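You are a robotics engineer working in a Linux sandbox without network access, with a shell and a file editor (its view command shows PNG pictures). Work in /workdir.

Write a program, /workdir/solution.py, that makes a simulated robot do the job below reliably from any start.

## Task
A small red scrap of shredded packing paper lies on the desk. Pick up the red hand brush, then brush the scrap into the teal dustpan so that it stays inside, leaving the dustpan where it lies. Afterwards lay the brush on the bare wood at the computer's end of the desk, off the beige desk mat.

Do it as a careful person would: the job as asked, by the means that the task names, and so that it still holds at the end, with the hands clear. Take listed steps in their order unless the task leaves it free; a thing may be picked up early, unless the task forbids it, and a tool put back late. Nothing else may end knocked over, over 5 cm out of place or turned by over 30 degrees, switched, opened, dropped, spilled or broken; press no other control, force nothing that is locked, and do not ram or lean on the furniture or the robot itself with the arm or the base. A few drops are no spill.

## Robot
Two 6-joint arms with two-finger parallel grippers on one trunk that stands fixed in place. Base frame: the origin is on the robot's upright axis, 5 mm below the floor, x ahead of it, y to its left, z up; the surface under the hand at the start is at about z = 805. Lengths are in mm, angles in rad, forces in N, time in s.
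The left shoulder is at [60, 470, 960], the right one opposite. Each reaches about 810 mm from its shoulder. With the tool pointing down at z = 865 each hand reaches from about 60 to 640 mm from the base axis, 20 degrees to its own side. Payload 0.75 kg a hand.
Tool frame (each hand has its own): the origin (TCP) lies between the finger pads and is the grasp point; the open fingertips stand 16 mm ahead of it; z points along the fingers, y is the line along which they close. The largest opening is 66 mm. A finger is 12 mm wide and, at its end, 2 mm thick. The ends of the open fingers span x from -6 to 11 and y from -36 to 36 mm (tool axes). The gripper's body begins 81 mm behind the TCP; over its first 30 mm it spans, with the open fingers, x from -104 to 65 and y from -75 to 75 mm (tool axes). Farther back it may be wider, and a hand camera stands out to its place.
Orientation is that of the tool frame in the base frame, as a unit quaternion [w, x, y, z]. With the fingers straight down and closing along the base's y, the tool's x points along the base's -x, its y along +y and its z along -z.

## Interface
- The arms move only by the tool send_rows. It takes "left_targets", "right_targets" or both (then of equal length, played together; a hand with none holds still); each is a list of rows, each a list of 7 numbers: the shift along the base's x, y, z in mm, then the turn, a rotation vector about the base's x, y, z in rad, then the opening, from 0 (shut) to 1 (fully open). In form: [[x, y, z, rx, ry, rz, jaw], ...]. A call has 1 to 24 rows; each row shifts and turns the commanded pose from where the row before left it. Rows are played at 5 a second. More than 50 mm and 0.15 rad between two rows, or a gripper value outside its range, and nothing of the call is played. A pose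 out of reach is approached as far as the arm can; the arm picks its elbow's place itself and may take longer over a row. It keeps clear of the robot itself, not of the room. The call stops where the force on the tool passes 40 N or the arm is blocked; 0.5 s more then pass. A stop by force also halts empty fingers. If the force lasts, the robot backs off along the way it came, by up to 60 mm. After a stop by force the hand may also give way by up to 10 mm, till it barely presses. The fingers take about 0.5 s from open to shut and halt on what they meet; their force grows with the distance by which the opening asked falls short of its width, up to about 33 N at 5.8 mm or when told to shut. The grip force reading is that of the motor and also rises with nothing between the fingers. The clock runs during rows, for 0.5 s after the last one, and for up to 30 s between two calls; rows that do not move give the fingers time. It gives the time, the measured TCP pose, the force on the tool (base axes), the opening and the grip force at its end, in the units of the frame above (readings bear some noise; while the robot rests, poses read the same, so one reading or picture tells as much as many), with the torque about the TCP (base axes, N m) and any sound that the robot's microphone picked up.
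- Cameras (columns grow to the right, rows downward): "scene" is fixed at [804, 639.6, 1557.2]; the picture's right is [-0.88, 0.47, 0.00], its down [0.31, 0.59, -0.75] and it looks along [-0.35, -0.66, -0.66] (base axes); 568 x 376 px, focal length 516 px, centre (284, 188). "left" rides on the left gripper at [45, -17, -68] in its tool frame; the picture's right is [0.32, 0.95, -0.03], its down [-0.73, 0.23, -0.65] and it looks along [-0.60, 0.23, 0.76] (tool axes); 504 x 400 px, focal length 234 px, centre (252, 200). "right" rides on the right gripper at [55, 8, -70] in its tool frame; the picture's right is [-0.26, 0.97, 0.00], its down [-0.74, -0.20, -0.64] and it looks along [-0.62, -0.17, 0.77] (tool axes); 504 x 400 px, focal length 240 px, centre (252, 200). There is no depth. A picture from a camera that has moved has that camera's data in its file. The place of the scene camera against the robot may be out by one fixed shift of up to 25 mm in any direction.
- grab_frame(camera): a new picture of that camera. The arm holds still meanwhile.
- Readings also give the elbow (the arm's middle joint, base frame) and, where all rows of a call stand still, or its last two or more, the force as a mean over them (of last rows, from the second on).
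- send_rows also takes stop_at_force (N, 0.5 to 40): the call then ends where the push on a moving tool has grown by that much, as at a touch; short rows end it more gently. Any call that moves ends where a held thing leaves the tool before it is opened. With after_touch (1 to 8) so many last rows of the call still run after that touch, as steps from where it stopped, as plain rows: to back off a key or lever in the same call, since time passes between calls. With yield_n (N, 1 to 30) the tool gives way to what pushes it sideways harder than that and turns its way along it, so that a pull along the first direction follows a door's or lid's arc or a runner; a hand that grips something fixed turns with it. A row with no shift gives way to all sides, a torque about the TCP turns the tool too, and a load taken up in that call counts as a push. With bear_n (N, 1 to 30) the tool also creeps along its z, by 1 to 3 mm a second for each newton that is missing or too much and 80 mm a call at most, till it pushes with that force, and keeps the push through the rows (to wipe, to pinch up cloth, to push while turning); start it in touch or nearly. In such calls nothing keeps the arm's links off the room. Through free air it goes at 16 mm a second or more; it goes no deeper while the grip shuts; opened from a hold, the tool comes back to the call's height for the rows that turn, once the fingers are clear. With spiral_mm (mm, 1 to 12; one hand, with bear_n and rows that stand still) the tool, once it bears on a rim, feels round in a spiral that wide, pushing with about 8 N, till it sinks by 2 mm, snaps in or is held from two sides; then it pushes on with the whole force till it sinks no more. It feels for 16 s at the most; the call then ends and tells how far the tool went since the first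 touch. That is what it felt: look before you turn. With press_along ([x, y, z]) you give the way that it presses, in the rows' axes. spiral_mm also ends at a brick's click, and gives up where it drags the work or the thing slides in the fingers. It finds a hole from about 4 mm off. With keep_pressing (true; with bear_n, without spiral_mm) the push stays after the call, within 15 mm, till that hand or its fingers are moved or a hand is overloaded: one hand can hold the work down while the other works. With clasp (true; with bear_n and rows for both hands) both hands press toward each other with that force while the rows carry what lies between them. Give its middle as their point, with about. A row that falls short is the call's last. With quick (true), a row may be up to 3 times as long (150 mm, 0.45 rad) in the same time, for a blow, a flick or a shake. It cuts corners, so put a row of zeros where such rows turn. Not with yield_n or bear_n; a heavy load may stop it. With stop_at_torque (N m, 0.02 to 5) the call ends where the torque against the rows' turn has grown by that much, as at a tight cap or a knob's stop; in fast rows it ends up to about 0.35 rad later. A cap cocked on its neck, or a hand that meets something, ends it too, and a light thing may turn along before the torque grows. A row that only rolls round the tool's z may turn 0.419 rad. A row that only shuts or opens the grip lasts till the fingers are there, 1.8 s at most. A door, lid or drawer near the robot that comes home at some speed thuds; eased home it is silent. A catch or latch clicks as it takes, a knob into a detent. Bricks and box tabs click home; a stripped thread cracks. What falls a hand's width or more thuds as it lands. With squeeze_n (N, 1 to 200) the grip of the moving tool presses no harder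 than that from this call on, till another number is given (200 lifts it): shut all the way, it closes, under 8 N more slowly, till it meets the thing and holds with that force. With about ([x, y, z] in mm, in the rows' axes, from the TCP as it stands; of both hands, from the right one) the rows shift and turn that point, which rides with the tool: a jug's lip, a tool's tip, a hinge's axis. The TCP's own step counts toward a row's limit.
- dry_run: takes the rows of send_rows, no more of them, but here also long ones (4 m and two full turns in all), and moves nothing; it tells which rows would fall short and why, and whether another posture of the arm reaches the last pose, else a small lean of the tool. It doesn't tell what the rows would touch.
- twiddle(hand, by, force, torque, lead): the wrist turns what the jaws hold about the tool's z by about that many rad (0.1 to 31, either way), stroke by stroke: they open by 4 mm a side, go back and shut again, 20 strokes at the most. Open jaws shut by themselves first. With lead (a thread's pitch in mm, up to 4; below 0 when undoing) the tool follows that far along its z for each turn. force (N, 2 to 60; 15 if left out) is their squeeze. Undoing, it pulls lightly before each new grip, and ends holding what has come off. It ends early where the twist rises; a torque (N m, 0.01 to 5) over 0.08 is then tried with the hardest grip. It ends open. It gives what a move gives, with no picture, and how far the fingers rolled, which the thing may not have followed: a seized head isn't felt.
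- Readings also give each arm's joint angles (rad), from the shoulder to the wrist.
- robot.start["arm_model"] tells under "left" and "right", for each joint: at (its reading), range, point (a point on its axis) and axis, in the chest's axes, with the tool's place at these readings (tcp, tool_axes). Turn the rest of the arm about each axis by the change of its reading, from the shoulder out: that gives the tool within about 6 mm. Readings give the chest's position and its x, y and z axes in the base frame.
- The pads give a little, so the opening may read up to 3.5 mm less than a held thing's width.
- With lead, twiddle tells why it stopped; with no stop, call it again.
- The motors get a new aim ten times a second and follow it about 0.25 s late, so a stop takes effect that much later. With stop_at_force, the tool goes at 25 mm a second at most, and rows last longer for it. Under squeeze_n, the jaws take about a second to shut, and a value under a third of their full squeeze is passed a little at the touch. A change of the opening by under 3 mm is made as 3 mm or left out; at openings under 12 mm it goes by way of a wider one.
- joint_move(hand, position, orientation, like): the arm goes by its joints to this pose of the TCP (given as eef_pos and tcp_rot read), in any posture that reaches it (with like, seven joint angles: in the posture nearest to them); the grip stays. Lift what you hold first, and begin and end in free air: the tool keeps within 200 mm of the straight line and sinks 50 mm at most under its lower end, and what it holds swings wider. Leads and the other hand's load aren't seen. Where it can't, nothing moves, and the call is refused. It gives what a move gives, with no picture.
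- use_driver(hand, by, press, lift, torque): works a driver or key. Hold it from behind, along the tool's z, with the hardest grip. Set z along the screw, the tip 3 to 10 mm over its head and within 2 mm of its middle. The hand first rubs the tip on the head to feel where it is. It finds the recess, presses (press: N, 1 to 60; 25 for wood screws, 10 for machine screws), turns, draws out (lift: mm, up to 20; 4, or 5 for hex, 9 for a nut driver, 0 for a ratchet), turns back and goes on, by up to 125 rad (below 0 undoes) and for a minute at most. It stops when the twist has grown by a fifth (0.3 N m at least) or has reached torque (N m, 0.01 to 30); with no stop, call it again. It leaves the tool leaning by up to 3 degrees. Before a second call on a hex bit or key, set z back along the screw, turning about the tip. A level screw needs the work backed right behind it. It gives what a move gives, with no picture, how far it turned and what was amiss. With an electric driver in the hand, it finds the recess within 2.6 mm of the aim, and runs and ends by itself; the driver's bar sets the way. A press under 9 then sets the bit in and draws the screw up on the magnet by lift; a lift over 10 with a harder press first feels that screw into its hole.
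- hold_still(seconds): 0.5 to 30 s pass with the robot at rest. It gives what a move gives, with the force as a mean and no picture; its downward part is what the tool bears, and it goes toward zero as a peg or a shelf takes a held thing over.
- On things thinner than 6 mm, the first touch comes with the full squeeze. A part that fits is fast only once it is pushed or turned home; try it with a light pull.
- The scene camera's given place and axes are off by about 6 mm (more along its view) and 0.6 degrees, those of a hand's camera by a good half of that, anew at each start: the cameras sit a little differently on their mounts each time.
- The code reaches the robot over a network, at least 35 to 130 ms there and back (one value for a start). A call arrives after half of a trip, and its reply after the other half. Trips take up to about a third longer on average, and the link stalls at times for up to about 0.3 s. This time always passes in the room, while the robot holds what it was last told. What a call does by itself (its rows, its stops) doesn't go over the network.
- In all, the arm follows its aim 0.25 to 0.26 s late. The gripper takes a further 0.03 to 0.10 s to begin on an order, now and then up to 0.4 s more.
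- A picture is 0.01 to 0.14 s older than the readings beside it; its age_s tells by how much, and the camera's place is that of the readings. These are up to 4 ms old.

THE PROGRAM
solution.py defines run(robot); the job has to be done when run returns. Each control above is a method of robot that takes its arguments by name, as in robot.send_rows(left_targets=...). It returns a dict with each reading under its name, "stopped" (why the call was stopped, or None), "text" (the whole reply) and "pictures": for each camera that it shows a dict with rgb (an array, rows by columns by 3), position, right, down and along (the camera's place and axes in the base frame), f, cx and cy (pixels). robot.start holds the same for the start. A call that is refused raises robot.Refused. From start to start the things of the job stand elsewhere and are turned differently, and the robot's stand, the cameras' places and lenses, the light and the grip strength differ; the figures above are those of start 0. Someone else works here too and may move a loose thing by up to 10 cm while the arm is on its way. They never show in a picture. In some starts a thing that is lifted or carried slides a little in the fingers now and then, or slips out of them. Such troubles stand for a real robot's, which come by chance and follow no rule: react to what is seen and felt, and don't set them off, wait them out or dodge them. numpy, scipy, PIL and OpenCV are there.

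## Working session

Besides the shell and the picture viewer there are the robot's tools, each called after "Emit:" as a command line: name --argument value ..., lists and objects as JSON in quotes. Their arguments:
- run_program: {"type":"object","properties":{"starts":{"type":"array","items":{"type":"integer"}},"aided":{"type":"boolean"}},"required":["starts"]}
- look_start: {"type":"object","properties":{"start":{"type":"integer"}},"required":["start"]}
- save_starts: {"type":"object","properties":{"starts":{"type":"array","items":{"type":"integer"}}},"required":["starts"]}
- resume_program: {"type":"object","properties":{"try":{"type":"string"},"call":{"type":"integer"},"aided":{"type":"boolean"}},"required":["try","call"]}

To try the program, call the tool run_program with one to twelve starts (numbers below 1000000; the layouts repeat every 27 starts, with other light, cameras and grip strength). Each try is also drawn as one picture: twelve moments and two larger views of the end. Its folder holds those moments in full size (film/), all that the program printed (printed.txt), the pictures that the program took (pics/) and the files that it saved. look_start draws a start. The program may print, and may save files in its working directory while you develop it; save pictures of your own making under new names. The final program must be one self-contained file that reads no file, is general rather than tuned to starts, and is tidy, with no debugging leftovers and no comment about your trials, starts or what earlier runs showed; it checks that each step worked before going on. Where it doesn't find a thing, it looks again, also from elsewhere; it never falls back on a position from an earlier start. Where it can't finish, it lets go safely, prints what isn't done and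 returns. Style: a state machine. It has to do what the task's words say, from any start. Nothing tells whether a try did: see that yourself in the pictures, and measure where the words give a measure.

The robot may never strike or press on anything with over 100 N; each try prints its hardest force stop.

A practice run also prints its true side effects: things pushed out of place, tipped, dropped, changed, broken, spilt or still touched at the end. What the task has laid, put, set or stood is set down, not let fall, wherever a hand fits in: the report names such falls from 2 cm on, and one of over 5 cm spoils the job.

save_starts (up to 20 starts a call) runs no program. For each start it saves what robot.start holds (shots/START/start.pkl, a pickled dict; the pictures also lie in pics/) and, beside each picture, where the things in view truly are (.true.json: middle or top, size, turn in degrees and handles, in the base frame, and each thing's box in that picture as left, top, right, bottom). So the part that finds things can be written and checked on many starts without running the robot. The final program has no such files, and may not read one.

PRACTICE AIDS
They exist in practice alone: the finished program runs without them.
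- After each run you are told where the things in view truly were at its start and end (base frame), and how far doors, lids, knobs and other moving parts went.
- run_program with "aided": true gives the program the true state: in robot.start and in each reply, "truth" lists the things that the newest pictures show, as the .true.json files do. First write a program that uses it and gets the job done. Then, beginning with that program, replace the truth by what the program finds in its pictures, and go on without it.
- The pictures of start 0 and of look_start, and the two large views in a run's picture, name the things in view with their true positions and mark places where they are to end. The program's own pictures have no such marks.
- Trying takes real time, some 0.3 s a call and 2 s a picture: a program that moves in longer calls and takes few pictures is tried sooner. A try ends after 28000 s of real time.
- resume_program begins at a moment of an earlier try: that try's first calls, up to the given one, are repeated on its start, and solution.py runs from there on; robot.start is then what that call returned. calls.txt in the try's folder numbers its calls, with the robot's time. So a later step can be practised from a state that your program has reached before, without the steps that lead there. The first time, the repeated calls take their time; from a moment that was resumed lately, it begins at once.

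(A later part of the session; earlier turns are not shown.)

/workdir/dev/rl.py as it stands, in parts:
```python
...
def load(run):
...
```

```bash
cd /workdir; cat src/50_job.py
```

```text
# ---------------------------------------------------------------- the job

@dataclass
class Grip:
    place: tuple    # of the TCP in the brush's frame
    tilt: float     # of the tool
    widths: tuple   # between which the opening lies when the grip holds


class Job:
    """The state machine. Each state is a method that returns the next one."""

    HEAD = Grip((-105, 0, 55), 10, (30, 40))
    HANDLE = Grip((-253, 0, 64), 25, (16, 26))
    ROUND = [(130, 0), (-70, 0), (-40, -170), (-40, 170), (150, -190), (150, 190), (330, -130), (330, 130)]

    def __init__(self, robot):
        self.robot = robot
        self.arms = {hand: Arm(robot, hand) for hand in ("left", "right")}
        self.left = self.arms["left"]
        self.world = World(self.arms)
        self.planner = Planner(self.world)
        self.views = [View(hand, robot.start["pictures"][hand], self.arms) for hand in self.arms]
        self.mounts = {view.hand: view.mount for view in self.views}
        self.scrap = self.stroke = self.planned_for = None
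        self.seen = set()   # since the brush last moved
        self.lifted = self.swept = self.laid = False
        self.strokes_left, self.troubles_left = 30, 8
        for view in self.views:
            self.world.learn(view)

    # -- moving

    def tool(self, hand):
        return self.world.tool(hand, self.arms[hand].aim)

    def joint_path(self, hand, poses, speed=35):
        """The joint angles, row by row, that lead a tool through poses, or None where they are out of reach."""
        arm, offset = self.arms[hand], self.world[hand]
        pose, joints, path = self.tool(hand), arm.aim + offset, []
        for goal in poses:
            for part in between(np.zeros(6), difference(goal, pose), [speed] * 3 + [0.12] * 3)[1:]:
                joints, miss = arm.inverse(advance(pose, part), joints)
                if miss > 3:
                    return None
                path.append(joints - offset)
            pose = goal
        return path

    def move(self, hand, poses, speed=35):
        path = self.joint_path(hand, poses, speed)
        if not path:
            raise Trouble(f"a pose is out of the {hand} arm's reach")
        self.arms[hand].follow(path)

    def settle(self, pose, speed=20):
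        """Bring the left tool closely to a pose."""
        for _ in range(4):
            self.move("left", [pose], speed)
            if length(difference(pose, self.world.tool("left", self.left.joints))[:3]) < 3:
                break

    def lift_to(self, height):
        """Raise the left tool to at least a height over the desk."""
        tool = self.tool("left")
        self.move("left", [raised(tool, max(self.world.desk + height - tool[2, 3], 0))], 20)

    def holds(self, grip):
        return grip.widths[0] < self.left.width < grip.widths[1]

    def grasp(self, grip):
        """Close the left hand on the standing brush, looking again on the way down."""
        def pose():
            return self.world.pose("brush") @ frame(attitude(0, -grip.tilt) @ DOWN, grip.place)

        for _ in range(4):
            expected = pose()
            self.move("left", [raised(expected, 70)])
            if "brush" not in self.look("left"):
                raise Trouble("the brush is not where it was")
            if length(difference(pose(), expected)[:3]) < 12:
                break
        self.laid = False
        self.settle(pose())
        self.left.set_jaw(0)
        if not self.holds(grip):
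            raise Trouble("the fingers missed the brush")

    def release(self):
        if self.world.held:
            self.world.reset("brush", [*self.stance()[:3], 0])
            self.world.held = False
        self.left.set_jaw(1)
        self.world.loosen("brush", [8, 8, 3, 1])
        self.lift_to(135)

    def stance(self):
        pose = self.world.held_brush(self.left.aim) if self.world.held else self.world.pose("brush")
        heading, lean, pitch = Rotation.from_matrix(pose[:3, :3]).as_euler("ZXY", degrees=True)
        return np.r_[pose[:2, 3], heading, pitch, lean]

    def drag(self, stances, speed=35):
        legs = [between(start, end, [60, 60, 12, 12, 12])[1:] for start, end in zip([self.stance(), *stances], stances)]
        self.seen.clear()
        self.move("left", [self.planner.hand(stance) for stance in np.vstack(legs)], speed)
        if not self.holds(self.HANDLE):
            raise Trouble("the brush has slipped")

    def travel(self, goal):
        """Drag the brush to a stance while the right hand keeps out of its way."""
        path = self.planner.transfer(self.stance(), goal, self.scrap)
        self.watch(self.scrap.place, path)
        self.drag(path)

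    def swing_on_heel(self):
        """Press the handle down, which lifts the tip, and swing the tip off whatever lies under it."""
        now = self.stance()
        heel = now[:2] - 150 * direction(now[2])
        swung = min((np.r_[heel + 150 * direction(now[2] + turn), now[2] + turn, 0, 0] for turn in (22, -22)),
                    key=lambda stance: self.planner.risk(stance[:2], stance[2:]))
        self.drag([np.r_[now[:3], -2.5, 0], np.r_[swung[:3], -2.5, 0], np.r_[swung[:3], 5, 0]], 15)

    def stand_brush(self, stance):
        """Ease the brush down onto all its bristles and let go."""
        self.drag([np.r_[stance[:3], -1.5, 0]] * 2, 6)
        self.settle(self.planner.hand(np.r_[stance[:3], 0, 0]), 6)
        self.release()

    # -- looking

    def look(self, hand):
        """Take a picture and learn from it. Gives the things that it shows."""
        self.views.append(View(hand, self.robot.grab_frame(camera=hand)["pictures"][hand], self.arms))
        shown = self.world.learn(self.views[-1])
        self.seen |= shown
        return shown

    def look_at(self, hand, place, heading, height=235):
        """Look at a place of the desk, as steeply as the arm's reach allows."""
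        rotations = attitude(heading, np.arange(10, -40, -2)) @ DOWN
        poses = aimed(rotations, self.mounts[hand], np.r_[place[:2], self.world.desk], height)
        stretch = length(apply(poses, [[0, 0, -Arm.WRIST]])[:, 0] - self.arms[hand].shoulder)
        self.move(hand, [poses[np.maximum(stretch, Planner.REACH - 25).argmin()]])
        return self.look(hand)

    def locate(self, hand, thing):
        """Look over that hand's side of the desk until a thing has been found."""
        side = 1 if hand == "left" else -1
        for ahead, aside, heading in ((460, 130, 0), (420, 220, 10), (520, 170, 20), (400, 120, 30)):
            if thing not in self.world.known:
                self.look_at(hand, [ahead, side * aside], -side * heading, 270)
        if thing not in self.world.known:
            raise Trouble(f"the {thing} is not in sight")

    def watch(self, place, stances=(), shunned=()):
        """Bring the right camera to where it sees a place and is out of the way of the brush's next stances.

        Tells whether the camera has moved.
        """
        tools = [self.tool("left"), *map(self.planner.hand, stances)]
        stance = stances[-1] if len(stances) else self.stance()
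        for pose in self.planner.viewpoints(place, self.mounts["right"], stance, tools, shunned):
            if np.allclose(pose, self.tool("right")):
                return False
            if self.joint_path("right", [pose]):
                self.move("right", [pose])
                return True
        raise Trouble("the right arm reaches no viewpoint")

    def sighting(self, views):
        """The scrap as these pictures best show it, or None."""
        def doubt(scrap):
            astray = min(length(scrap.place - self.scrap.place) / 60, 2) if self.scrap else 0
            return 5 * (not scrap.plain) + abs(length(scrap.half) - 12) / 2 - 3 * scrap.contrast + astray

        return min((scrap for view in views for scrap in self.world.scraps(view)), key=doubt, default=None)

    def glances(self, places):
        """Look at one place after another, and from elsewhere when a place comes up again."""
        tried = []
        for place in places:
            if self.watch(place, shunned=[lens for spot, lens in tried if length(spot - place) < 50]) or not tried:
                self.look("right")
                tried.append((place, self.world.camera(self.views[-1])[:3, 3]))
                yield self.views[-len(tried):]

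    def confirm(self, thing, middle):
        """Make sure that a picture has shown a thing since the brush last moved."""
        glances = self.glances([apply(self.world.pose(thing), [middle, 0, 0])[:2]] * 4)
        while thing not in self.seen:
            if not next(glances, None):
                raise Trouble(f"the {thing} is not where it should be")

    def spot_scrap(self, places):
        """Look at places until the scrap shows plainly. Gives the best sighting, or None."""
        scrap = None
        for views in self.glances(places):
            scrap = self.sighting(views)
            if scrap and scrap.plain:
                break
        return scrap

    def search_scrap(self):
        scrap = self.spot_scrap([place for place in self.world.from_pan(self.ROUND) if self.world.wood_room(place) > -30])
        if not scrap:
            raise Trouble("the scrap is not in sight")
        return scrap

    def suspects(self):
        """Where the last stroke may have left the scrap."""
        origin = self.stroke.scrap if self.stroke else self.scrap.place
        return np.array([self.scrap.place, origin, (origin + self.scrap.place) / 2, self.scrap.place])

    def note(self, scrap):
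        depth, across = self.world.in_pan(scrap.place)
        self.scrap, self.swept = scrap, scrap.plain and (68 if self.swept else 76) < depth < 205 and abs(across) < 98

    # -- states

    def survey(self):
        """Find the brush, the dustpan, the borders of the bare wood and the scrap."""
        world = self.world
        self.locate("left", "brush")
        self.look_at("left", apply(world.pose("brush"), [-140, 0, 0]), -20)
        self.locate("right", "pan")
        middle = world.from_pan([105, 0])
        self.look_at("right", middle + [-130, 60], 45)
        self.look_at("right", middle + [90, 60], 20)
        self.look_at("left", apply(world.pose("brush"), [-60, 0, 0]), -85)
        others = [([-180, 30], 60), ([-100, 0], 20), ([130, 40], 35)]
        while not world.map_desk(self.views):
            if not others:
                raise Trouble("the borders of the bare wood are not in sight")
            offset, heading = others.pop()
            self.look_at("right", middle + offset, heading, 270)
        self.note(self.sighting(self.views) or self.search_scrap())
        return self.pick_up

    def pick_up(self):
        """Lift the brush by its head and stand it clear of the dustpan, ready for the working grip."""
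        self.grasp(self.HEAD)
        brush, tool = self.world.pose("brush"), self.tool("left")
        shift = -brush[:3, 0] * np.clip(self.world.mat.room(brush[:2, 3]) - 55, 0, 40)
        goal = advance(tool, np.r_[shift, 0, 0, 0])
        self.move("left", [raised(tool, 30), raised(goal, 30)], 15)
        self.lifted = self.holds(self.HEAD)
        if not self.lifted:
            raise Trouble("the brush has slipped")
        self.settle(goal, 8)
        self.world["brush"][:2] += shift[:2]
        self.release()
        return self.take_handle

    def take_handle(self):
        """Take the brush by the end of its handle and tip it onto its front bristles."""
        self.grasp(self.HANDLE)
        tcp = (np.linalg.inv(self.world.pose("brush")) @ self.world.tool("left", self.left.joints))[:3, 3]
        self.world.reset("grip", [tcp[0], 0, tcp[2], 0, 0])
        self.world.held = True
        self.drag([np.r_[self.stance()[:3], 10, 0]], 15)
        return self.find_scrap

    def find_scrap(self):
        """See where the scrap lies now."""
        scrap = self.spot_scrap(self.suspects())
        if not (scrap and scrap.plain):
            self.look("left")
            scrap = self.sighting(self.views[-1:])
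        self.confirm("pan", 120)
        self.confirm("brush", -60)
        if not (scrap and scrap.plain):
            return self.uncover
        self.note(scrap)
        return self.decide

    def uncover(self):
        """Take the brush aside. Look along the last stroke, under the brush, and all round the dustpan."""
        aside = self.planner.aside(self.stance(), self.suspects(), self.tool("right")[:3, 3])
        self.travel(np.r_[aside[:3], 8, 0])
        self.swing_on_heel()
        scrap = self.spot_scrap([*self.suspects(), aside[:2], aside[:2]]) or self.search_scrap()
        self.confirm("pan", 120)
        self.note(scrap)
        return self.decide

    def decide(self):
        """Judge the last stroke and the grip."""
        if self.stroke and length(self.scrap.place - self.stroke.target) > 25:
            self.planner.failures.append((self.scrap.place, self.stroke))
        self.stroke = None
        self.world.map_desk(self.views[:6] + self.views[6:][-8:])
        if self.swept or not self.strokes_left:
            return self.lay_down
        if (np.abs(self.world["grip"][:3] - self.HANDLE.place) > [16, 8, 12]).any():
            return self.regrip
        return self.approach

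    def approach(self):
        """Plan the next stroke and bring the brush to its start."""
        self.strokes_left -= 1
        self.stroke = stroke = self.planner.route(self.scrap)[1][0]
        self.planned_for = self.world.lip()
        path = self.planner.transfer(self.stance(), stroke.start, self.scrap)
        # Upright, the brush does not hide the scrap; on its heel, bent front bristles also spring straight.
        risk = self.planner.risk(stroke.start[:2], stroke.start[2:])
        pauses = [np.r_[stroke.start[:3], pitch, 0] for pitch in (-1, stroke.start[3])]
        path += [pause for pause in pauses if self.planner.risk(pause[:2], pause[2:]) < risk + 1.5][:1]
        self.watch(self.scrap.place, path)
        self.drag(path)
        return self.sweep

    def sweep(self):
        """Look once more and make the stroke, unless the scrap or the dustpan has moved meanwhile."""
        scrap = self.spot_scrap([self.scrap.place])
        scrap = scrap if scrap and scrap.plain else self.scrap
        self.confirm("brush", -60)
        shift = np.r_[scrap.place - self.scrap.place, 0, 0, 0]
        if length(shift) > 10 or length(self.world.lip() - self.planned_for).max() > 8:
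            self.scrap, self.stroke = scrap, None
            return self.find_scrap
        path, withdrawal = between(self.stroke.start + shift, self.stroke.end, 18), self.planner.withdrawal(self.stroke)
        self.watch(self.stroke.target, [*path, withdrawal])
        self.scrap = Scrap(self.stroke.target, scrap.half)
        self.drag(path[:1])
        self.drag(path, 30)
        self.drag([withdrawal], 20)
        return self.find_scrap

    def regrip(self):
        """Stand the brush, which has slid in the fingers, on open wood."""
        aside = self.planner.aside(self.stance(), self.scrap.place[None], self.tool("right")[:3, 3])
        self.travel(np.r_[aside[:3], 3, 0])
        self.stand_brush(aside)
        return self.take_handle

    def lay_down(self):
        """Stand the brush on the bare wood, once a picture has shown the place to be still clear."""
        rest, lip = self.planner.resting_place(), self.world.lip()
        self.travel(np.r_[rest[:3], 3, 0])
        self.confirm("brush", -60)
        self.confirm("pan", 120)
        if length(self.world.lip() - lip).max() > 12:
            raise Trouble("the dustpan has moved")
        self.stand_brush(rest)
        return self.inspect

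    def inspect(self):
        """With the hands clear, see that the brush is on the wood and the scrap in the dustpan."""
        seen = self.look("left")
        self.lift_to(205)
        if "brush" not in seen | self.look("left"):
            raise Trouble("the brush does not stand where it was laid")
        self.laid = self.world.wood_room(apply(self.world.pose("brush"), SPINE)).min() > 12
        self.note(self.spot_scrap([self.scrap.place] * 3) or self.search_scrap())
        if not (self.laid and (self.swept or not self.strokes_left)):
            raise Trouble("the job does not hold yet")
        return None

    def recover(self):
        """After trouble, go on from what the fingers feel and the cameras show."""
        if self.world.held and self.holds(self.HANDLE):
            self.world.loosen("grip", [6, 1, 4, 1, 2])
            self.lift_to(120)
            return self.find_scrap
        self.let_go()
        if not self.scrap:
            return self.survey
        if "brush" not in self.look("left"):
            self.world.known.discard("brush")
            self.watch(self.world.pose("brush")[:2, 3])
            self.look("right")
            self.move("right", [self.arms["right"].home])
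            self.locate("left", "brush")
        self.watch(self.scrap.place, [self.stance()])
        return self.take_handle if self.lifted else self.pick_up

    def let_go(self):
        """Lower whatever is still in the fingers to the desk, open them and lift the hand clear."""
        if self.left.jaw < 1:
            if self.left.width > 8 and self.world.held:
                self.move("left", [self.planner.hand(np.r_[self.stance()[:3], 0, 0])], 10)
            elif self.left.width > 8:
                self.move("left", [raised(self.tool("left"), self.world.desk + 60 - self.tool("left")[2, 3])], 10)
            self.release()
        self.lift_to(190)

    def after_trouble(self):
        """The state that follows a failed one: recover while there is patience, then wind up."""
        self.troubles_left -= 1
        if self.troubles_left > 0:
            return self.recover
        if self.troubles_left == 0 and self.world.held and self.holds(self.HANDLE):
            return self.lay_down
        return self.let_go if self.troubles_left > -3 else None


def run(robot):
    job = Job(robot)
    state = job.survey
    while state:
        try:
            state = state()
        except (Trouble, robot.Refused) as trouble:
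            print(f"Trouble in {state.__name__}: {trouble}")
            state = job.after_trouble()
    if not job.swept:
        print("Not done: the scrap is not in the dustpan.")
    if not job.laid:
        print("Not done: the brush has not been seen to lie on the bare wood.")
```

```bash
cd /workdir; cat dev/ex.py dev/again.py dev/build.py dev/hook.py dev/spy.py dev/log.sh; python dev/build.py
```

```text
"helpers for experiments on a rebuilt job"
import sys;sys.path.insert(0,'/workdir/dev')
import sweep,again
from sweep import *
np.set_printoptions(precision=1,suppress=True,linewidth=200)
T={}
class R:
    def __init__(s,r): s.r=r;s.start=r.start;s.Refused=r.Refused;s.note(r.start)
    def note(s,o):
        for t in o.get('truth') or []: T[t['name']+('_top' if 'top' in t else '')]=t
    def __getattr__(s,n):
        def g(**k): o=getattr(s.r,n)(**k);s.note(o);return o
        return g
i=lambda v:' '.join('%d'%round(float(k)) for k in np.ravel(v))
def P(): return np.r_[T['dustpan']['centre'][:2],T['dustpan']['yaw']]
def S():
    p=P();o=p[:2]+171.5*direction(p[2]);s=T['paper shred'];return np.r_[(s['centre'][:2]-o)@direction([p[2]+180,p[2]+270]).T,(s['yaw']-p[2])%180,s['tilt']]
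def begin(robot,run):
    job=again.rebuild(vars(sweep),R(robot),run)
    for d in job.log: job.robot.note(d)
    return job
def st(job,u,v,h,p,l): return np.r_[job.world.from_pan([u,v]),h,p,l]
"rebuild a Job from the log of a run, at the moment that a resumed robot starts from"
import pickle,numpy as np
def rebuild(G,robot,run):
    globals().update({k:v for k,v in G.items() if not k.startswith('__') and k!='run'})
    L=pickle.load(open(f'/workdir/runs/{run}/log.pkl','rb'));now=robot.start
    class F: start=L[0]
    job=Job(F);w=job.world;A=job.left;closed=False
    for v in job.views: w.learn(v)
    for n,d in enumerate(L[1:],1):
        name,k=d['call']
        if 'pic' in d:
            job.views.append(View(d['cam'],d['pic'],job.arms));w.learn(job.views[-1])
            if w.mat: job.scrap=job.sighting(job.views[-1:]) or job.scrap
            if abs(d.get('t',-9)-now['t'])<.051: break
            continue
        for h,a in job.arms.items():
            a.read(d)
            for row in k.get(h+'_targets',[]): a.command=advance(a.command,np.array(row[:6]));a.jaw=row[6]
            if d['stopped'] and h+'_targets' in k: a.command=a.measured
        if A.jaw==0 and not w.mat: w.map_desk(job.views)
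        if not w.held and 15<A.width<26:
            t=(np.linalg.inv(w.pose('brush'))@w.tool('left',A.joints))[:3,3];w.reset('grip',[t[0],0,t[2],0,0]);w.held=True
        if closed and A.jaw==1:
            if w.held: P=w.pose('brush');w.held=False;w.reset('brush',[*P[:2,3],bearing(P[:,0]),0])
            w.loosen('brush',[30,30,5,1])
        closed=A.jaw==0
        if abs(d['t']-now['t'])<.051: break
    else: raise SystemError('no such moment')
    for a in job.arms.values():
        a.robot=robot;a.aim=a.joints;e=a.inverse(a.command,a.joints)[0]-a.joints;a.trend=np.clip(e/a.PLAY,-1,1);a.bias=.5*(e-a.trend*a.PLAY)
    job.robot=robot;job.log=L[:n+1]
    return job
import glob,sys,shutil
src=''.join(open(f).read() for f in sorted(glob.glob('/workdir/src/*.py')))
open('/workdir/dev/sweep.py','w').write(src)
if 'final' in sys.argv: open('/workdir/solution.py','w').write(src)
elif 'dev' in sys.argv: open('/workdir/solution.py','w').write(src+open('/workdir/dev/hook.py').read())


# ======== development hook ========
import sys
sys.path.insert(0, '/workdir/dev')
import spy
run = spy.wrap(globals())
"wraps the program for development: logs replies, prints comparisons with the truth"
import pickle,time,traceback,os
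import numpy as np
def wrap(G):
    real=G['run'];Job=G['Job'];World=G['World'];Planner=G['Planner']
    L=[];T={};out=[];J={}
    i=lambda v:' '.join('%d'%round(float(k)) for k in np.ravel(v))
    def say(*a): out.append(' '.join(map(str,a)))
    def note(o):
        tr=o.get('truth') or []
        if isinstance(tr,dict): tr=tr['things']
        for t in tr: T[t['name']+('_top' if 'top' in t else '')]=t
        if 't' in o: J['t']=o['t']
    class R:
        def __init__(s,r): s.r=r;s.start=r.start;s.Refused=r.Refused;L.append(dict(r.start));note(r.start)
        def __getattr__(s,n):
            f=getattr(s.r,n)
            def g(**k):
                o=f(**k);d={a:b for a,b in o.items() if a!='pictures'};d['call']=(n,k)
                if n=='grab_frame': d['cam']=k['camera'];d['pic']=dict(o['pictures'][k['camera']])
                L.append(d);note(o)
                if o.get('stopped'): say('   STOP',len(L)-1,o['stopped'][:150])
                return o
            return g
    def tpan():
        P=T['dustpan'];return np.r_[P['centre'][:2]+171.5*G['direction'](P['yaw']),P['yaw']+180]
    def rel(p):
        x,y,h=tpan();return (np.array(p[:2])-[x,y])@G['direction']([h,h+90]).T
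    def status(job):
        w=job.world;s=''
        if 'dustpan' in T and 'paper shred' in T:
            J.setdefault('p0',np.r_[T['dustpan']['centre'][:2],T['dustpan']['yaw']]);S=T['paper shred']
            s+=' TRUE S[%s a%d t%d] dpan[%s]'%(i(rel(S['centre'])),(S['yaw']-tpan()[2])%180,S['tilt'],i(G['wrap'](np.r_[T['dustpan']['centre'][:2],T['dustpan']['yaw']]-J['p0'])))
            if 'hand brush' in T and 'brush' in w.known and 'pan' in w.known:
                B=T['hand brush'];P=w.pose('brush');c=G['apply'](P,[-138,0,39])
                s+=' berr[%s z%d y%.1f]'%(i(w.in_pan(c)-rel(B['centre'])),round(c[2]-w.desk-B['centre'][2]+T['standing desk right end_top']['top'][2]),G['wrap'](G['bearing'](P[:,0])-w['pan'][2]-B['yaw']+tpan()[2]))
        return s
    def state(n):
        f=getattr(Job,n)
        def g(job):
            J['job']=job;say('%s @%d t%d'%(n.upper(),len(L)-1,J.get('t',0)))
            try: r=f(job)
            except G['Trouble'] as e: say('   TROUBLE',e,status(job));raise
            w=job.world
            if n in('find_scrap','uncover','survey','inspect','recover'): say('   ->',('S[%s]'%i(w.in_pan(job.scrap.place)) if job.scrap else ''),status(job),('grip['+i(w['grip'])+'] w%.1f'%job.left.width if w.held else ''))
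            return r
        g.__name__=n;setattr(Job,n,g)
    names=list(Job.__dict__);
    for n in names[names.index('survey'):]:
        if callable(Job.__dict__[n]) and n not in('after_trouble','decide'): state(n)
    m=World.measure;srch=World.search;ln=World.learn
    def learn(w,v,*a):
        pre={t:m(w,t,v)[0] for t in sorted(w.known)};J['s']=[];r=ln(w,v,*a)
        say('    pic',len(L)-1,v.hand[0],''.join(sorted(x[0] for x in r)),*['%s(%d %.2f %.1f)'%(t[0],f.hits,f.agreement,f.surprise) for t,f in pre.items()],*J['s'],*(['sc[%s L%d c%.2f d%d]'%(i(w.in_pan(c.place)),2*G['length'](c.half),c.contrast,G['length'](w.camera(v)[:3,3]-np.r_[c.place,w.desk])) for c in w.scraps(v)] if w.mat else []))
        return r
    def search(w,t,v):
        r=srch(w,t,v)
        if r[0]: J['s'].append('found-%s(%d %.2f %.1f)'%(t[0],r[0].hits,r[0].agreement,r[0].surprise))
        return r
    World.learn=learn;World.search=search
    rt=Planner.route
    def route(p,s):
        t=time.time();c,ch=rt(p,s);ST=G['STYLES']
        say('    plan %.1f %.1fs'%(c,time.time()-t),*['| phi%d h%d p%d a%d ->[%s]'%(ST[k.style,0],k.start[2],k.start[3],ST[k.style,3],i(p.world.in_pan(k.target))) for k in ch[:1]],'+%d'%(len(ch)-1))
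        return c,ch
    Planner.route=route
    def run(robot):
        try: real(R(robot))
        except BaseException: say(traceback.format_exc()[-300:])
        finally:
            pickle.dump(L,open('log.pkl','wb'));open('spy.txt','w').write('\n'.join(out)+'\n')
            print('strokes',sum(l.startswith('SWEEP') for l in out),'troubles',sum('TROUBLE' in l for l in out),'t',J.get('t'));print(out[-1][:110])
    return run
grep -E '^   (->|TROUBLE|STOP| plan)|^UNCOVER|^LAY|^REGRIP|^TAKE' /workdir/runs/$1/spy.txt | sed 's/berr.*//; s/ dpan\[0 0 0\]//; s/^ *//; s/ TRUE S/T/; s/ [0-9.]*s |//' | head -${2:-40} | tr '\n' ' ' | sed 's/plan/\n plan/g' | cut -c1-210; echo
```

Emit:
resume_program --try "032_start56" --call 78

```text
start 56: the program ran to its end; ended at 378 s after 99 calls; force stops 0; side effects: hand brush is still touched; picture: runs/033_start56/film.png
truly, at the start (base frame, mm): hand brush middle [471.0, 200.0, 837.0], turned -90.0 degrees; paper shred middle [333.0, -1.0, 796.0], turned 36.0 degrees; dustpan top [574.0, -95.0, 800.0], turned -1.0 degrees; standing desk right end top [559.0, -61.0, 795.0], turned -90.0 degrees; desk standing height button middle [291.0, -191.0, 732.0], slid to -0.0 (shut 0.0, open 2.0); dustpan middle [536.0, -94.0, 827.0], turned -1.0 degrees; computer glass door middle [552.0, -450.0, 920.0], turned to 0.0 degrees (shut 0.0, open 100.0); mouse middle [623.0, 320.0, 818.0], turned -102.0 degrees
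truly, at the end (base frame, mm): hand brush middle [537.0, 219.0, 840.0], turned -102.0 degrees; paper shred middle [792.0, 60.0, 796.0], turned -132.0 degrees; dustpan top [573.0, -94.0, 800.0], turned -1.0 degrees; standing desk right end top [559.0, -61.0, 795.0], turned -90.0 degrees; mouse middle [623.0, 320.0, 818.0], turned -102.0 degrees; mouse scroll wheel middle [651.0, 307.0, 825.0], turned to -0.0 degrees (shut 0.0, open 360.0); desk keyboard second shift key middle [633.0, 481.0, 824.0], slid to -0.0 (shut 0.0, open 4.0); desk keyboard enter key middle [652.0, 477.0, 824.0], slid to -0.0 (shut 0.0, open 4.0); desk keyboard backslash key middle [671.0, 471.0, 824.0], slid to -0.0 (shut 0.0, open 4.0); desk keyboard backspace key middle [690.0, 476.0, 825.0], slid to -0.0 (shut 0.0, open 4.0); dustpan middle [535.0, -94.0, 827.0], turned -1.0 degrees; wrist rest middle [509.0, 594.0, 807.0], turned -88.0 degrees; desk mat middle [569.0, 599.0, 796.0], turned -90.0 degrees; spare keyboard middle [842.0, 287.0, 885.0], turned -90.0 degrees; desk keyboard space key middle [611.0, 609.0, 824.0], slid to -0.0 (shut 0.0, open 4.0); desk keyboard middle [649.0, 598.0, 807.0], turned -88.0 degrees
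truly, parts that move: desk standing height button slides from 0 (shut) to 2 (open) mm: -0 at the start, -0 to -0 on the way, -0 at the end; computer glass door turns from 0 (shut) to 100 (open) degrees: 0 at the start, 0 to 0 on the way, 0 at the end; monitor power button slides from 0 (shut) to 2 (open) mm: -0 at the start, -0 to -0 on the way, -0 at the end; desk keyboard function key slides from 0 (shut) to 4 (open) mm: -0 at the start, -0 to -0 on the way, -0 at the end; mini radio tuning dial turns from 0 (shut) to 270 (open) degrees: 0 at the start, 0 to 0 on the way, 0 at the end; desk keyboard second alt key slides from 0 (shut) to 4 (open) mm: -0 at the start, -0 to -0 on the way, -0 at the end; desk keyboard period key slides from 0 (shut) to 4 (open) mm: -0 at the start, -0 to -0 on the way, -0 at the end; desk keyboard l key slides from 0 (shut) to 4 (open) mm: -0 at the start, -0 to -0 on the way, -0 at the end
3 [ -83.9 -156.8]
```

```bash
cd /workdir; python -c "
import pickle,numpy as np
np.set_printoptions(precision=1,suppress=True,linewidth=200)
print(np.array(pickle.load(open('runs/033_start56/res.pkl','rb'))))"; ls runs/033_start56/pics | wc -l; ls runs/033_start56/pics | tr '\n' ' '; cat dev/pics.py; sh dev/log.sh 032_start56
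```

```text
[[ 28.   38.   14.  -51.6 108.3 -38.7  34.1   0.1  97.7   0.4   0. ]
 [ 14.   12.   10.  -45.  102.  -35.5 156.7  -3.9  75.6   0.4   1. ]
 [ 28.    0.   10.  -51.9 102.1 -26.9 155.  -44.8 145.4   0.2   2. ]]
60
102_right.json 102_right.png 110_right.json 110_right.png 112_right.json 112_right.png 114_right.json 114_right.png 116_right.json 116_right.png 117_left.json 117_left.png 125_right.json 125_right.png 134_right.json 134_right.png 141_right.json 141_right.png 143_right.json 143_right.png 145_right.json 145_right.png 152_right.json 152_right.png 154_right.json 154_right.png 157_right.json 157_right.png 158_left.json 158_left.png 163_right.json 163_right.png 171_right.json 171_right.png 173_right.json 173_right.png 180_right.json 180_right.png 182_right.json 182_right.png 184_right.json 184_right.png 186_right.json 186_right.png 187_left.json 187_left.png 193_right.json 193_right.png 200_right.json 200_right.png 202_right.json 202_right.png 204_right.json 204_right.png 206_right.json 206_right.png 207_left.json 207_left.png 213_right.json 213_right.png import pickle,numpy as np,cv2,sys
r=sys.argv[1];L=pickle.load(open(f'/workdir/runs/{r}/log.pkl','rb'));ims=[]
for n in [n for n in range(int(sys.argv[2]),min(len(L),int(sys.argv[3])+1)) if 'pic' in L[n]][:8]:
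    im=np.array(L[n]['pic']['rgb'],np.uint8)[...,::-1].copy();cv2.putText(im,f'{r[9:]} {n}',(2,18),0,.7,(0,255,255));ims.append(im)
c=min(4,len(ims));ims+=[ims[0]*0]*(-len(ims)%c);k=float(sys.argv[4]) if len(sys.argv)>4 else .65
cv2.imwrite('/workdir/dev/m.png',cv2.resize(np.vstack([np.hstack(ims[i:i+c]) for i in range(0,len(ims),c)]),None,fx=k,fy=k,interpolation=cv2.INTER_AREA))
-> S[375 -90] T[376 -89 a37 t0]  TAKE_HANDLE @16 t20 -> S[376 -91] T[376 -89 a37 t0]  
 plan 11.8 phi88 h-39 p10 a-16 ->[300 -178] +4 -> S[298 -173] T[300 -172 a41 t0]  
 plan 9.5 phi88 h-86 p4 a-28 ->[180 -178] +3 -> S[176 -176] T[178 -175 a95 t0]  
 plan 8.1 phi0 h-4 p12 a0 ->[-75 -160] +2 TROUBLE a pose is out of the right arm's reach T[178 -175 a95 t0]  -> S[177 -176] T[178 -175 a95 t0]  -> S[178 -176] T[178 -175 a95 t0]  
 plan 9.2 phi15 h-22 p12 a0 ->[-75 -146] +2 -> S[-77 -143] T[-75 -143 a68 t0]  
 plan 6.2 phi-66 h-34 p14 a-13 ->[-48 15] +1 -> S[-49 14] T[-61 -106 a59 t0]  UNCOVER @66 t146 -> S[-62 -104] T[-61 -106 a58 t0]  
 plan 4.9 phi-88 h-23 p14 a-13 ->[-16 15] +1 -> S[-10 25] T[-10 23 a55 t0]  
 plan 1.9 phi-100 h-71 p6 a-21 ->[115 45] +0 -> S[92 53] T[92 52 a111 t0]  LAY_DOWN @86 t197 -> S[92 53] T[92 52 a111 t0]  
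```

View /workdir/runs/033_start56/film.png

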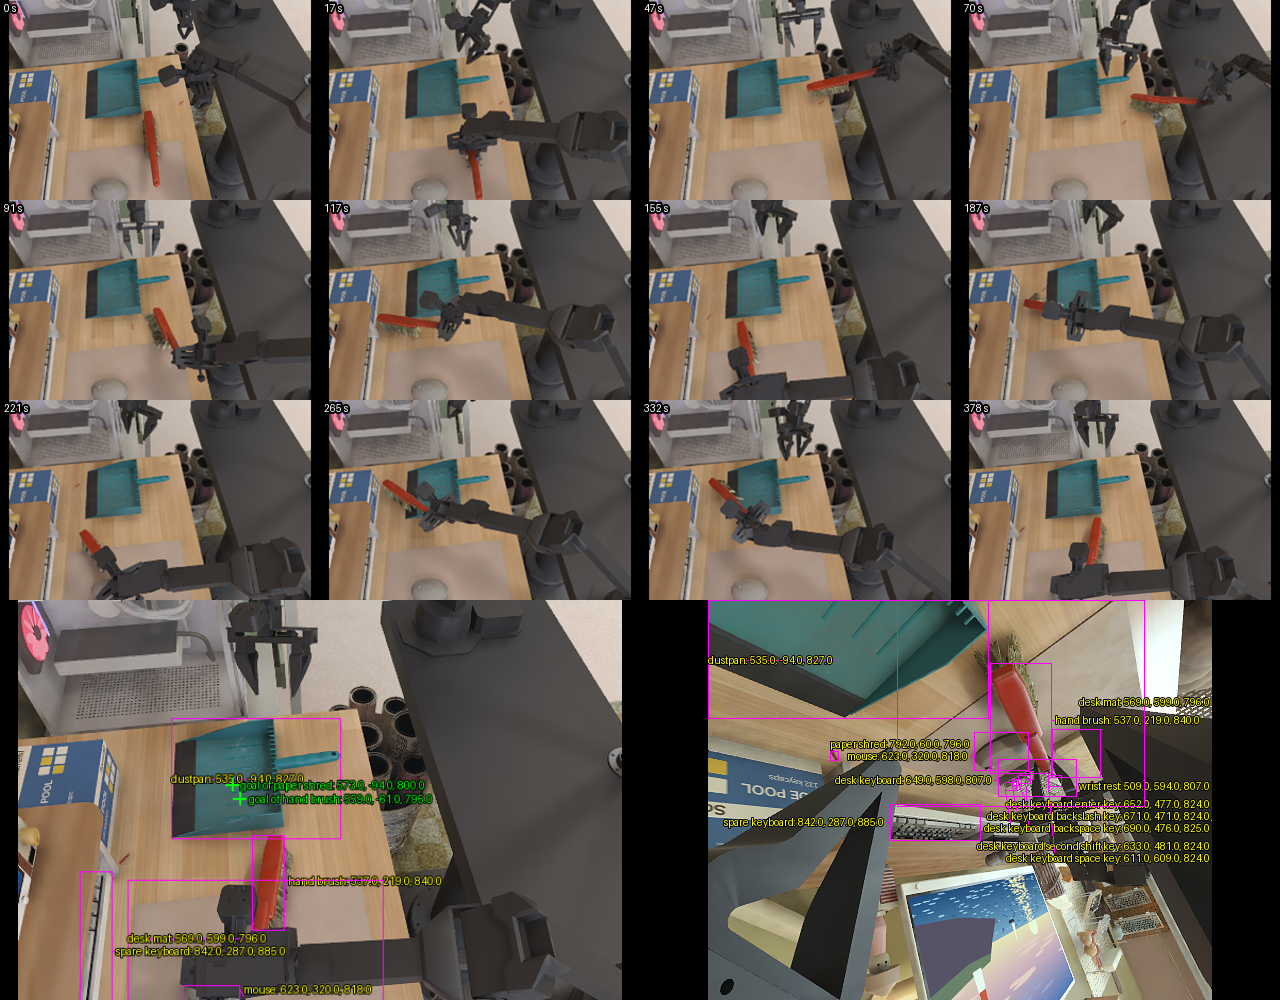

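```bash
cd /workdir; cat > dev/pm.py <<'E'
"montage of a run's saved pictures: pm.py run from to [scale] [cols]"
import numpy as np,cv2,sys,glob,os
r=sys.argv[1];ims=[]
for f in sorted(glob.glob(f'/workdir/runs/{r}/pics/*.png')):
    n=int(os.path.basename(f).split('_')[0])
    if int(sys.argv[2])<=n<=int(sys.argv[3]):
        im=cv2.imread(f);im=cv2.resize(im,(504,400));cv2.putText(im,f'{n}',(2,18),0,.7,(0,255,255),2);ims.append(im)
c=min(int(sys.argv[5]) if len(sys.argv)>5 else 4,len(ims));ims+=[ims[0]*0]*(-len(ims)%c);k=float(sys.argv[4]) if len(sys.argv)>4 else .65
cv2.imwrite('/workdir/dev/m.png',cv2.resize(np.vstack([np.hstack(ims[i:i+c]) for i in range(0,len(ims),c)]),None,fx=k,fy=k,interpolation=cv2.INTER_AREA))
E
python dev/pm.py 033_start56 102 187 .62 6
```

```text
(no output)
```

View /workdir/dev/m.png

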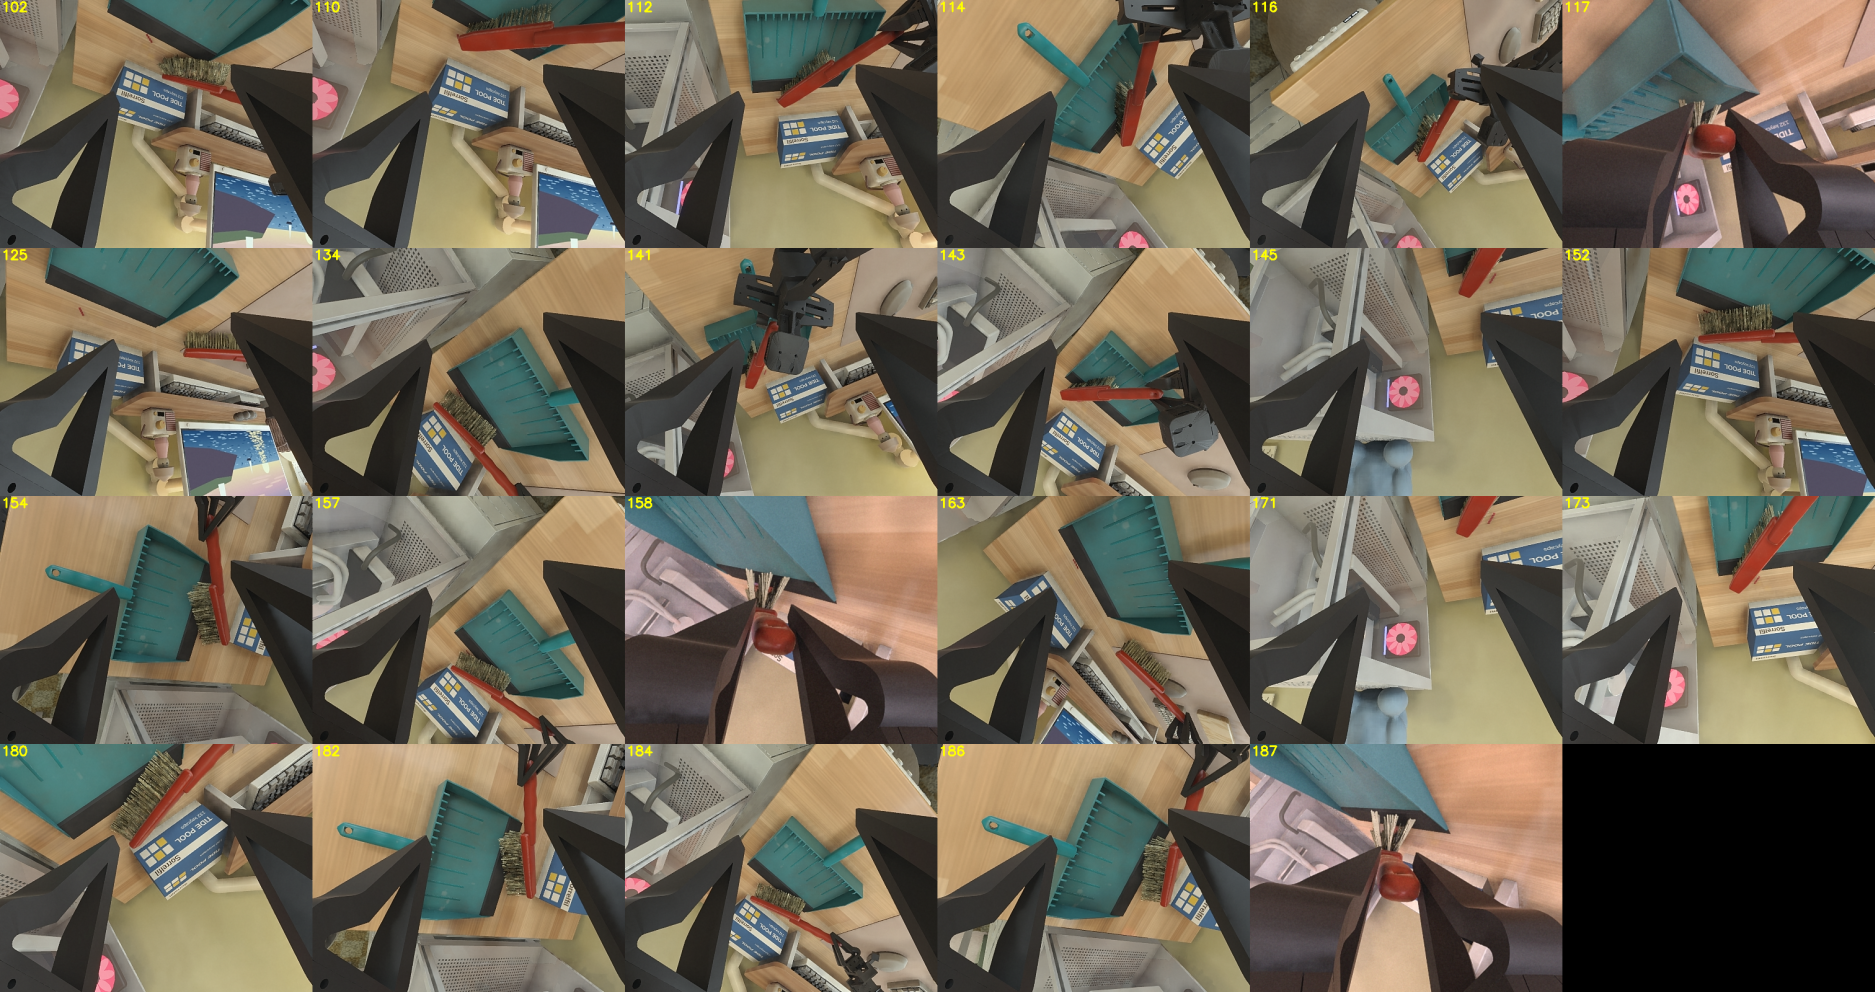

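```bash
cd /workdir; for s in 70 78 67; do echo == $s; grep -E '^   (->|TROUBLE|STOP| plan)|^SWEEP' runs/032_start$s/spy.txt | sed 's/berr.*//; s/^ *//; s/ TRUE S/T/; s/ [0-9.]*s |//' | head -36 | tr '\n' ' ' | sed 's/plan/\n plan/g' | cut -c1-190; echo; done; sed -n 1,12p runs/032_start70/calls.txt | cut -c1-150
```

```text
== 70
-> S[344 -240] T[346 -239 a57 t0] dpan[0 0 0]  -> S[345 -242] T[346 -239 a57 t0] dpan[0 0 0]  
 plan 13.8 phi66 h-80 p4 a-28 ->[95 -178] +3 SWEEP @30 t48 -> S[86 -190] T[89 -190 a102 t0] dpan[0 0 0]  
 plan 10.9 phi0 h-20 p12 a0 ->[-30 -146] +2 SWEEP @37 t69 -> S[-33 -150] T[-29 -151 a94 t0] dpan[0 0 0]  
 plan 8.2 phi-55 h-40 p14 a-13 ->[-16 15] +1 SWEEP @44 t84 -> S[-23 -117] T[-19 -115 a91 t0] dpan[0 0 0]  
 plan 9.3 phi-15 h-68 p12 a0 ->[-30 -45] +2 SWEEP @60 t117 -> S[-34 -40] T[-32 -42 a105 t0] dpan[0 0 0]  
 plan 5.5 phi-66 h-41 p14 a-13 ->[-16 15] +1 SWEEP @68 t132 -> S[-13 3] T[-12 1 a107 t0] dpan[0 0 0]  
 plan 2.7 phi-100 h-61 p10 a-16 ->[115 45] +0 SWEEP @74 t143 -> S[-8 3] T[-7 5 a98 t0] dpan[0 0 0]  
 plan 3.2 phi-88 h-72 p14 a-13 ->[115 45] +0 SWEEP @91 t175 -> S[0 6] T[-3 6 a90 t0] dpan[-85 -7 -7]  
 plan 2.9 phi-100 h-67 p6 a-21 ->[115 45] +0 SWEEP @105 t204 -> S[92 57] T[91 58 a158 t0] dpan[-85 -7 -7]  -> S[92 57] T[91 58 a158 t0] dpan[-85 -7 -7]  

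== 78
-> S[306 -140] T[306 -140 a60 t0] dpan[0 0 0]  -> S[306 -139] T[306 -140 a60 t0] dpan[0 0 0]  
 plan 9.9 phi88 h-53 p4 a-28 ->[255 -178] +3 SWEEP @32 t48 -> S[250 -184] T[250 -184 a67 t0] dpan[0 0 0]  
 plan 8.7 phi0 h-3 p12 a0 ->[-16 -178] +2 SWEEP @39 t67 -> S[-16 -178] T[-15 -179 a88 t0] dpan[0 0 0]  
 plan 6.5 phi-15 h-67 p12 a0 ->[-48 15] +1 SWEEP @50 t93 -> S[-51 26] T[-15 -179 a88 t0] dpan[0 0 0]  
 plan 2.3 phi-100 h-67 p6 a-21 ->[115 70] +0 SWEEP @57 t110 TROUBLE the pan is not where it should be T[-2 61 a134 t4] dpan[-77 6 -10]  -> S[114 70] T[-2 61 a134 t4] dpan[-77 6 -10]  TROUBLE

== 67
-> S[381 -144] T[381 -144 a124 t0] dpan[0 0 0]  -> S[381 -144] T[381 -144 a124 t0] dpan[0 0 0]  
 plan 14.1 phi88 h-88 p4 a-28 ->[180 -178] +3 SWEEP @32 t49 -> S[168 -175] T[168 -172 a102 t0] dpan[0 0 0]  
 plan 12.3 phi0 h-14 p12 a0 ->[-30 -160] +2 SWEEP @40 t71 -> S[-29 -156] T[-27 -156 a84 t0] dpan[0 0 0]  
 plan 9.9 phi-55 h-49 p17 a-11 ->[-16 -15] +1 SWEEP @47 t92 -> S[-17 -14] T[-25 -121 a78 t0] dpan[0 0 0]  -> S[-37 -140] T[-25 -121 a78 t0] dpan[0 0 0]  
 plan 9.5 phi-66 h-43 p17 a-11 ->[-16 -15] +1 SWEEP @66 t135 -> S[-16 -15] T[-24 -122 a84 t0] dpan[0 0 0]  -> S[-27 -123] T[-24 -122 a84 t0] dpan[0 0 0]  
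 plan 10.5 phi-55 h-76 p17 a-11 ->[95 70] +0 SWEEP @83 t175 -> S[-19 -115] T[-17 -115 a80 t0] dpan[0 0 0]  
 plan 11.8 phi-55 h-80 p17 a-11 ->[95 45] +0 SWEEP @94 t201 -> S[-1 -117] T[-2 -119 a90 t0] dpan[-30 -44 -2]  
 plan 22.4 phi-88 h-48 p10 a-16 ->[115 45] +0 SWEEP @107 t222 -> S[-2 -119] T[-2 -119 a90 t0] dpan[-30 -44 -2]  
 plan 26.9 phi-88 h-48 p10 a-16 ->[115 45] +0 SWEEP @113 t235 -> S[-32 -108] T[-29 -107 a82 t0] dpan[-44 -62 6]  
 plan 7.4 phi-15 h-64 p12 a0 ->[-48 -45] +1 SWEEP @125 t270 -> S[-50 -48] T[-49 -49 a29 t0] dpan[-44 -62 6]  
 plan 4.7 phi-100 h-59 p17 a-11 ->[95 15] +0 SWEEP @131 t281 -> S[78 -19] T[79 -20 a42 t0] dpan[-44 -62 6]  -> S[77 -20] T[79 -20 a42 t0] dpan[-44 -62 6]  

1 1.8 s send_rows
2 1.9 s grab_frame
3 4.0 s send_rows
4 4.2 s grab_frame
5 6.1 s send_rows
6 6.2 s grab_frame
7 9.2 s send_rows
8 9.3 s grab_frame
9 11.4 s send_rows
10 11.6 s grab_frame
11 13.1 s send_rows
12 13.9 s send_rows
```

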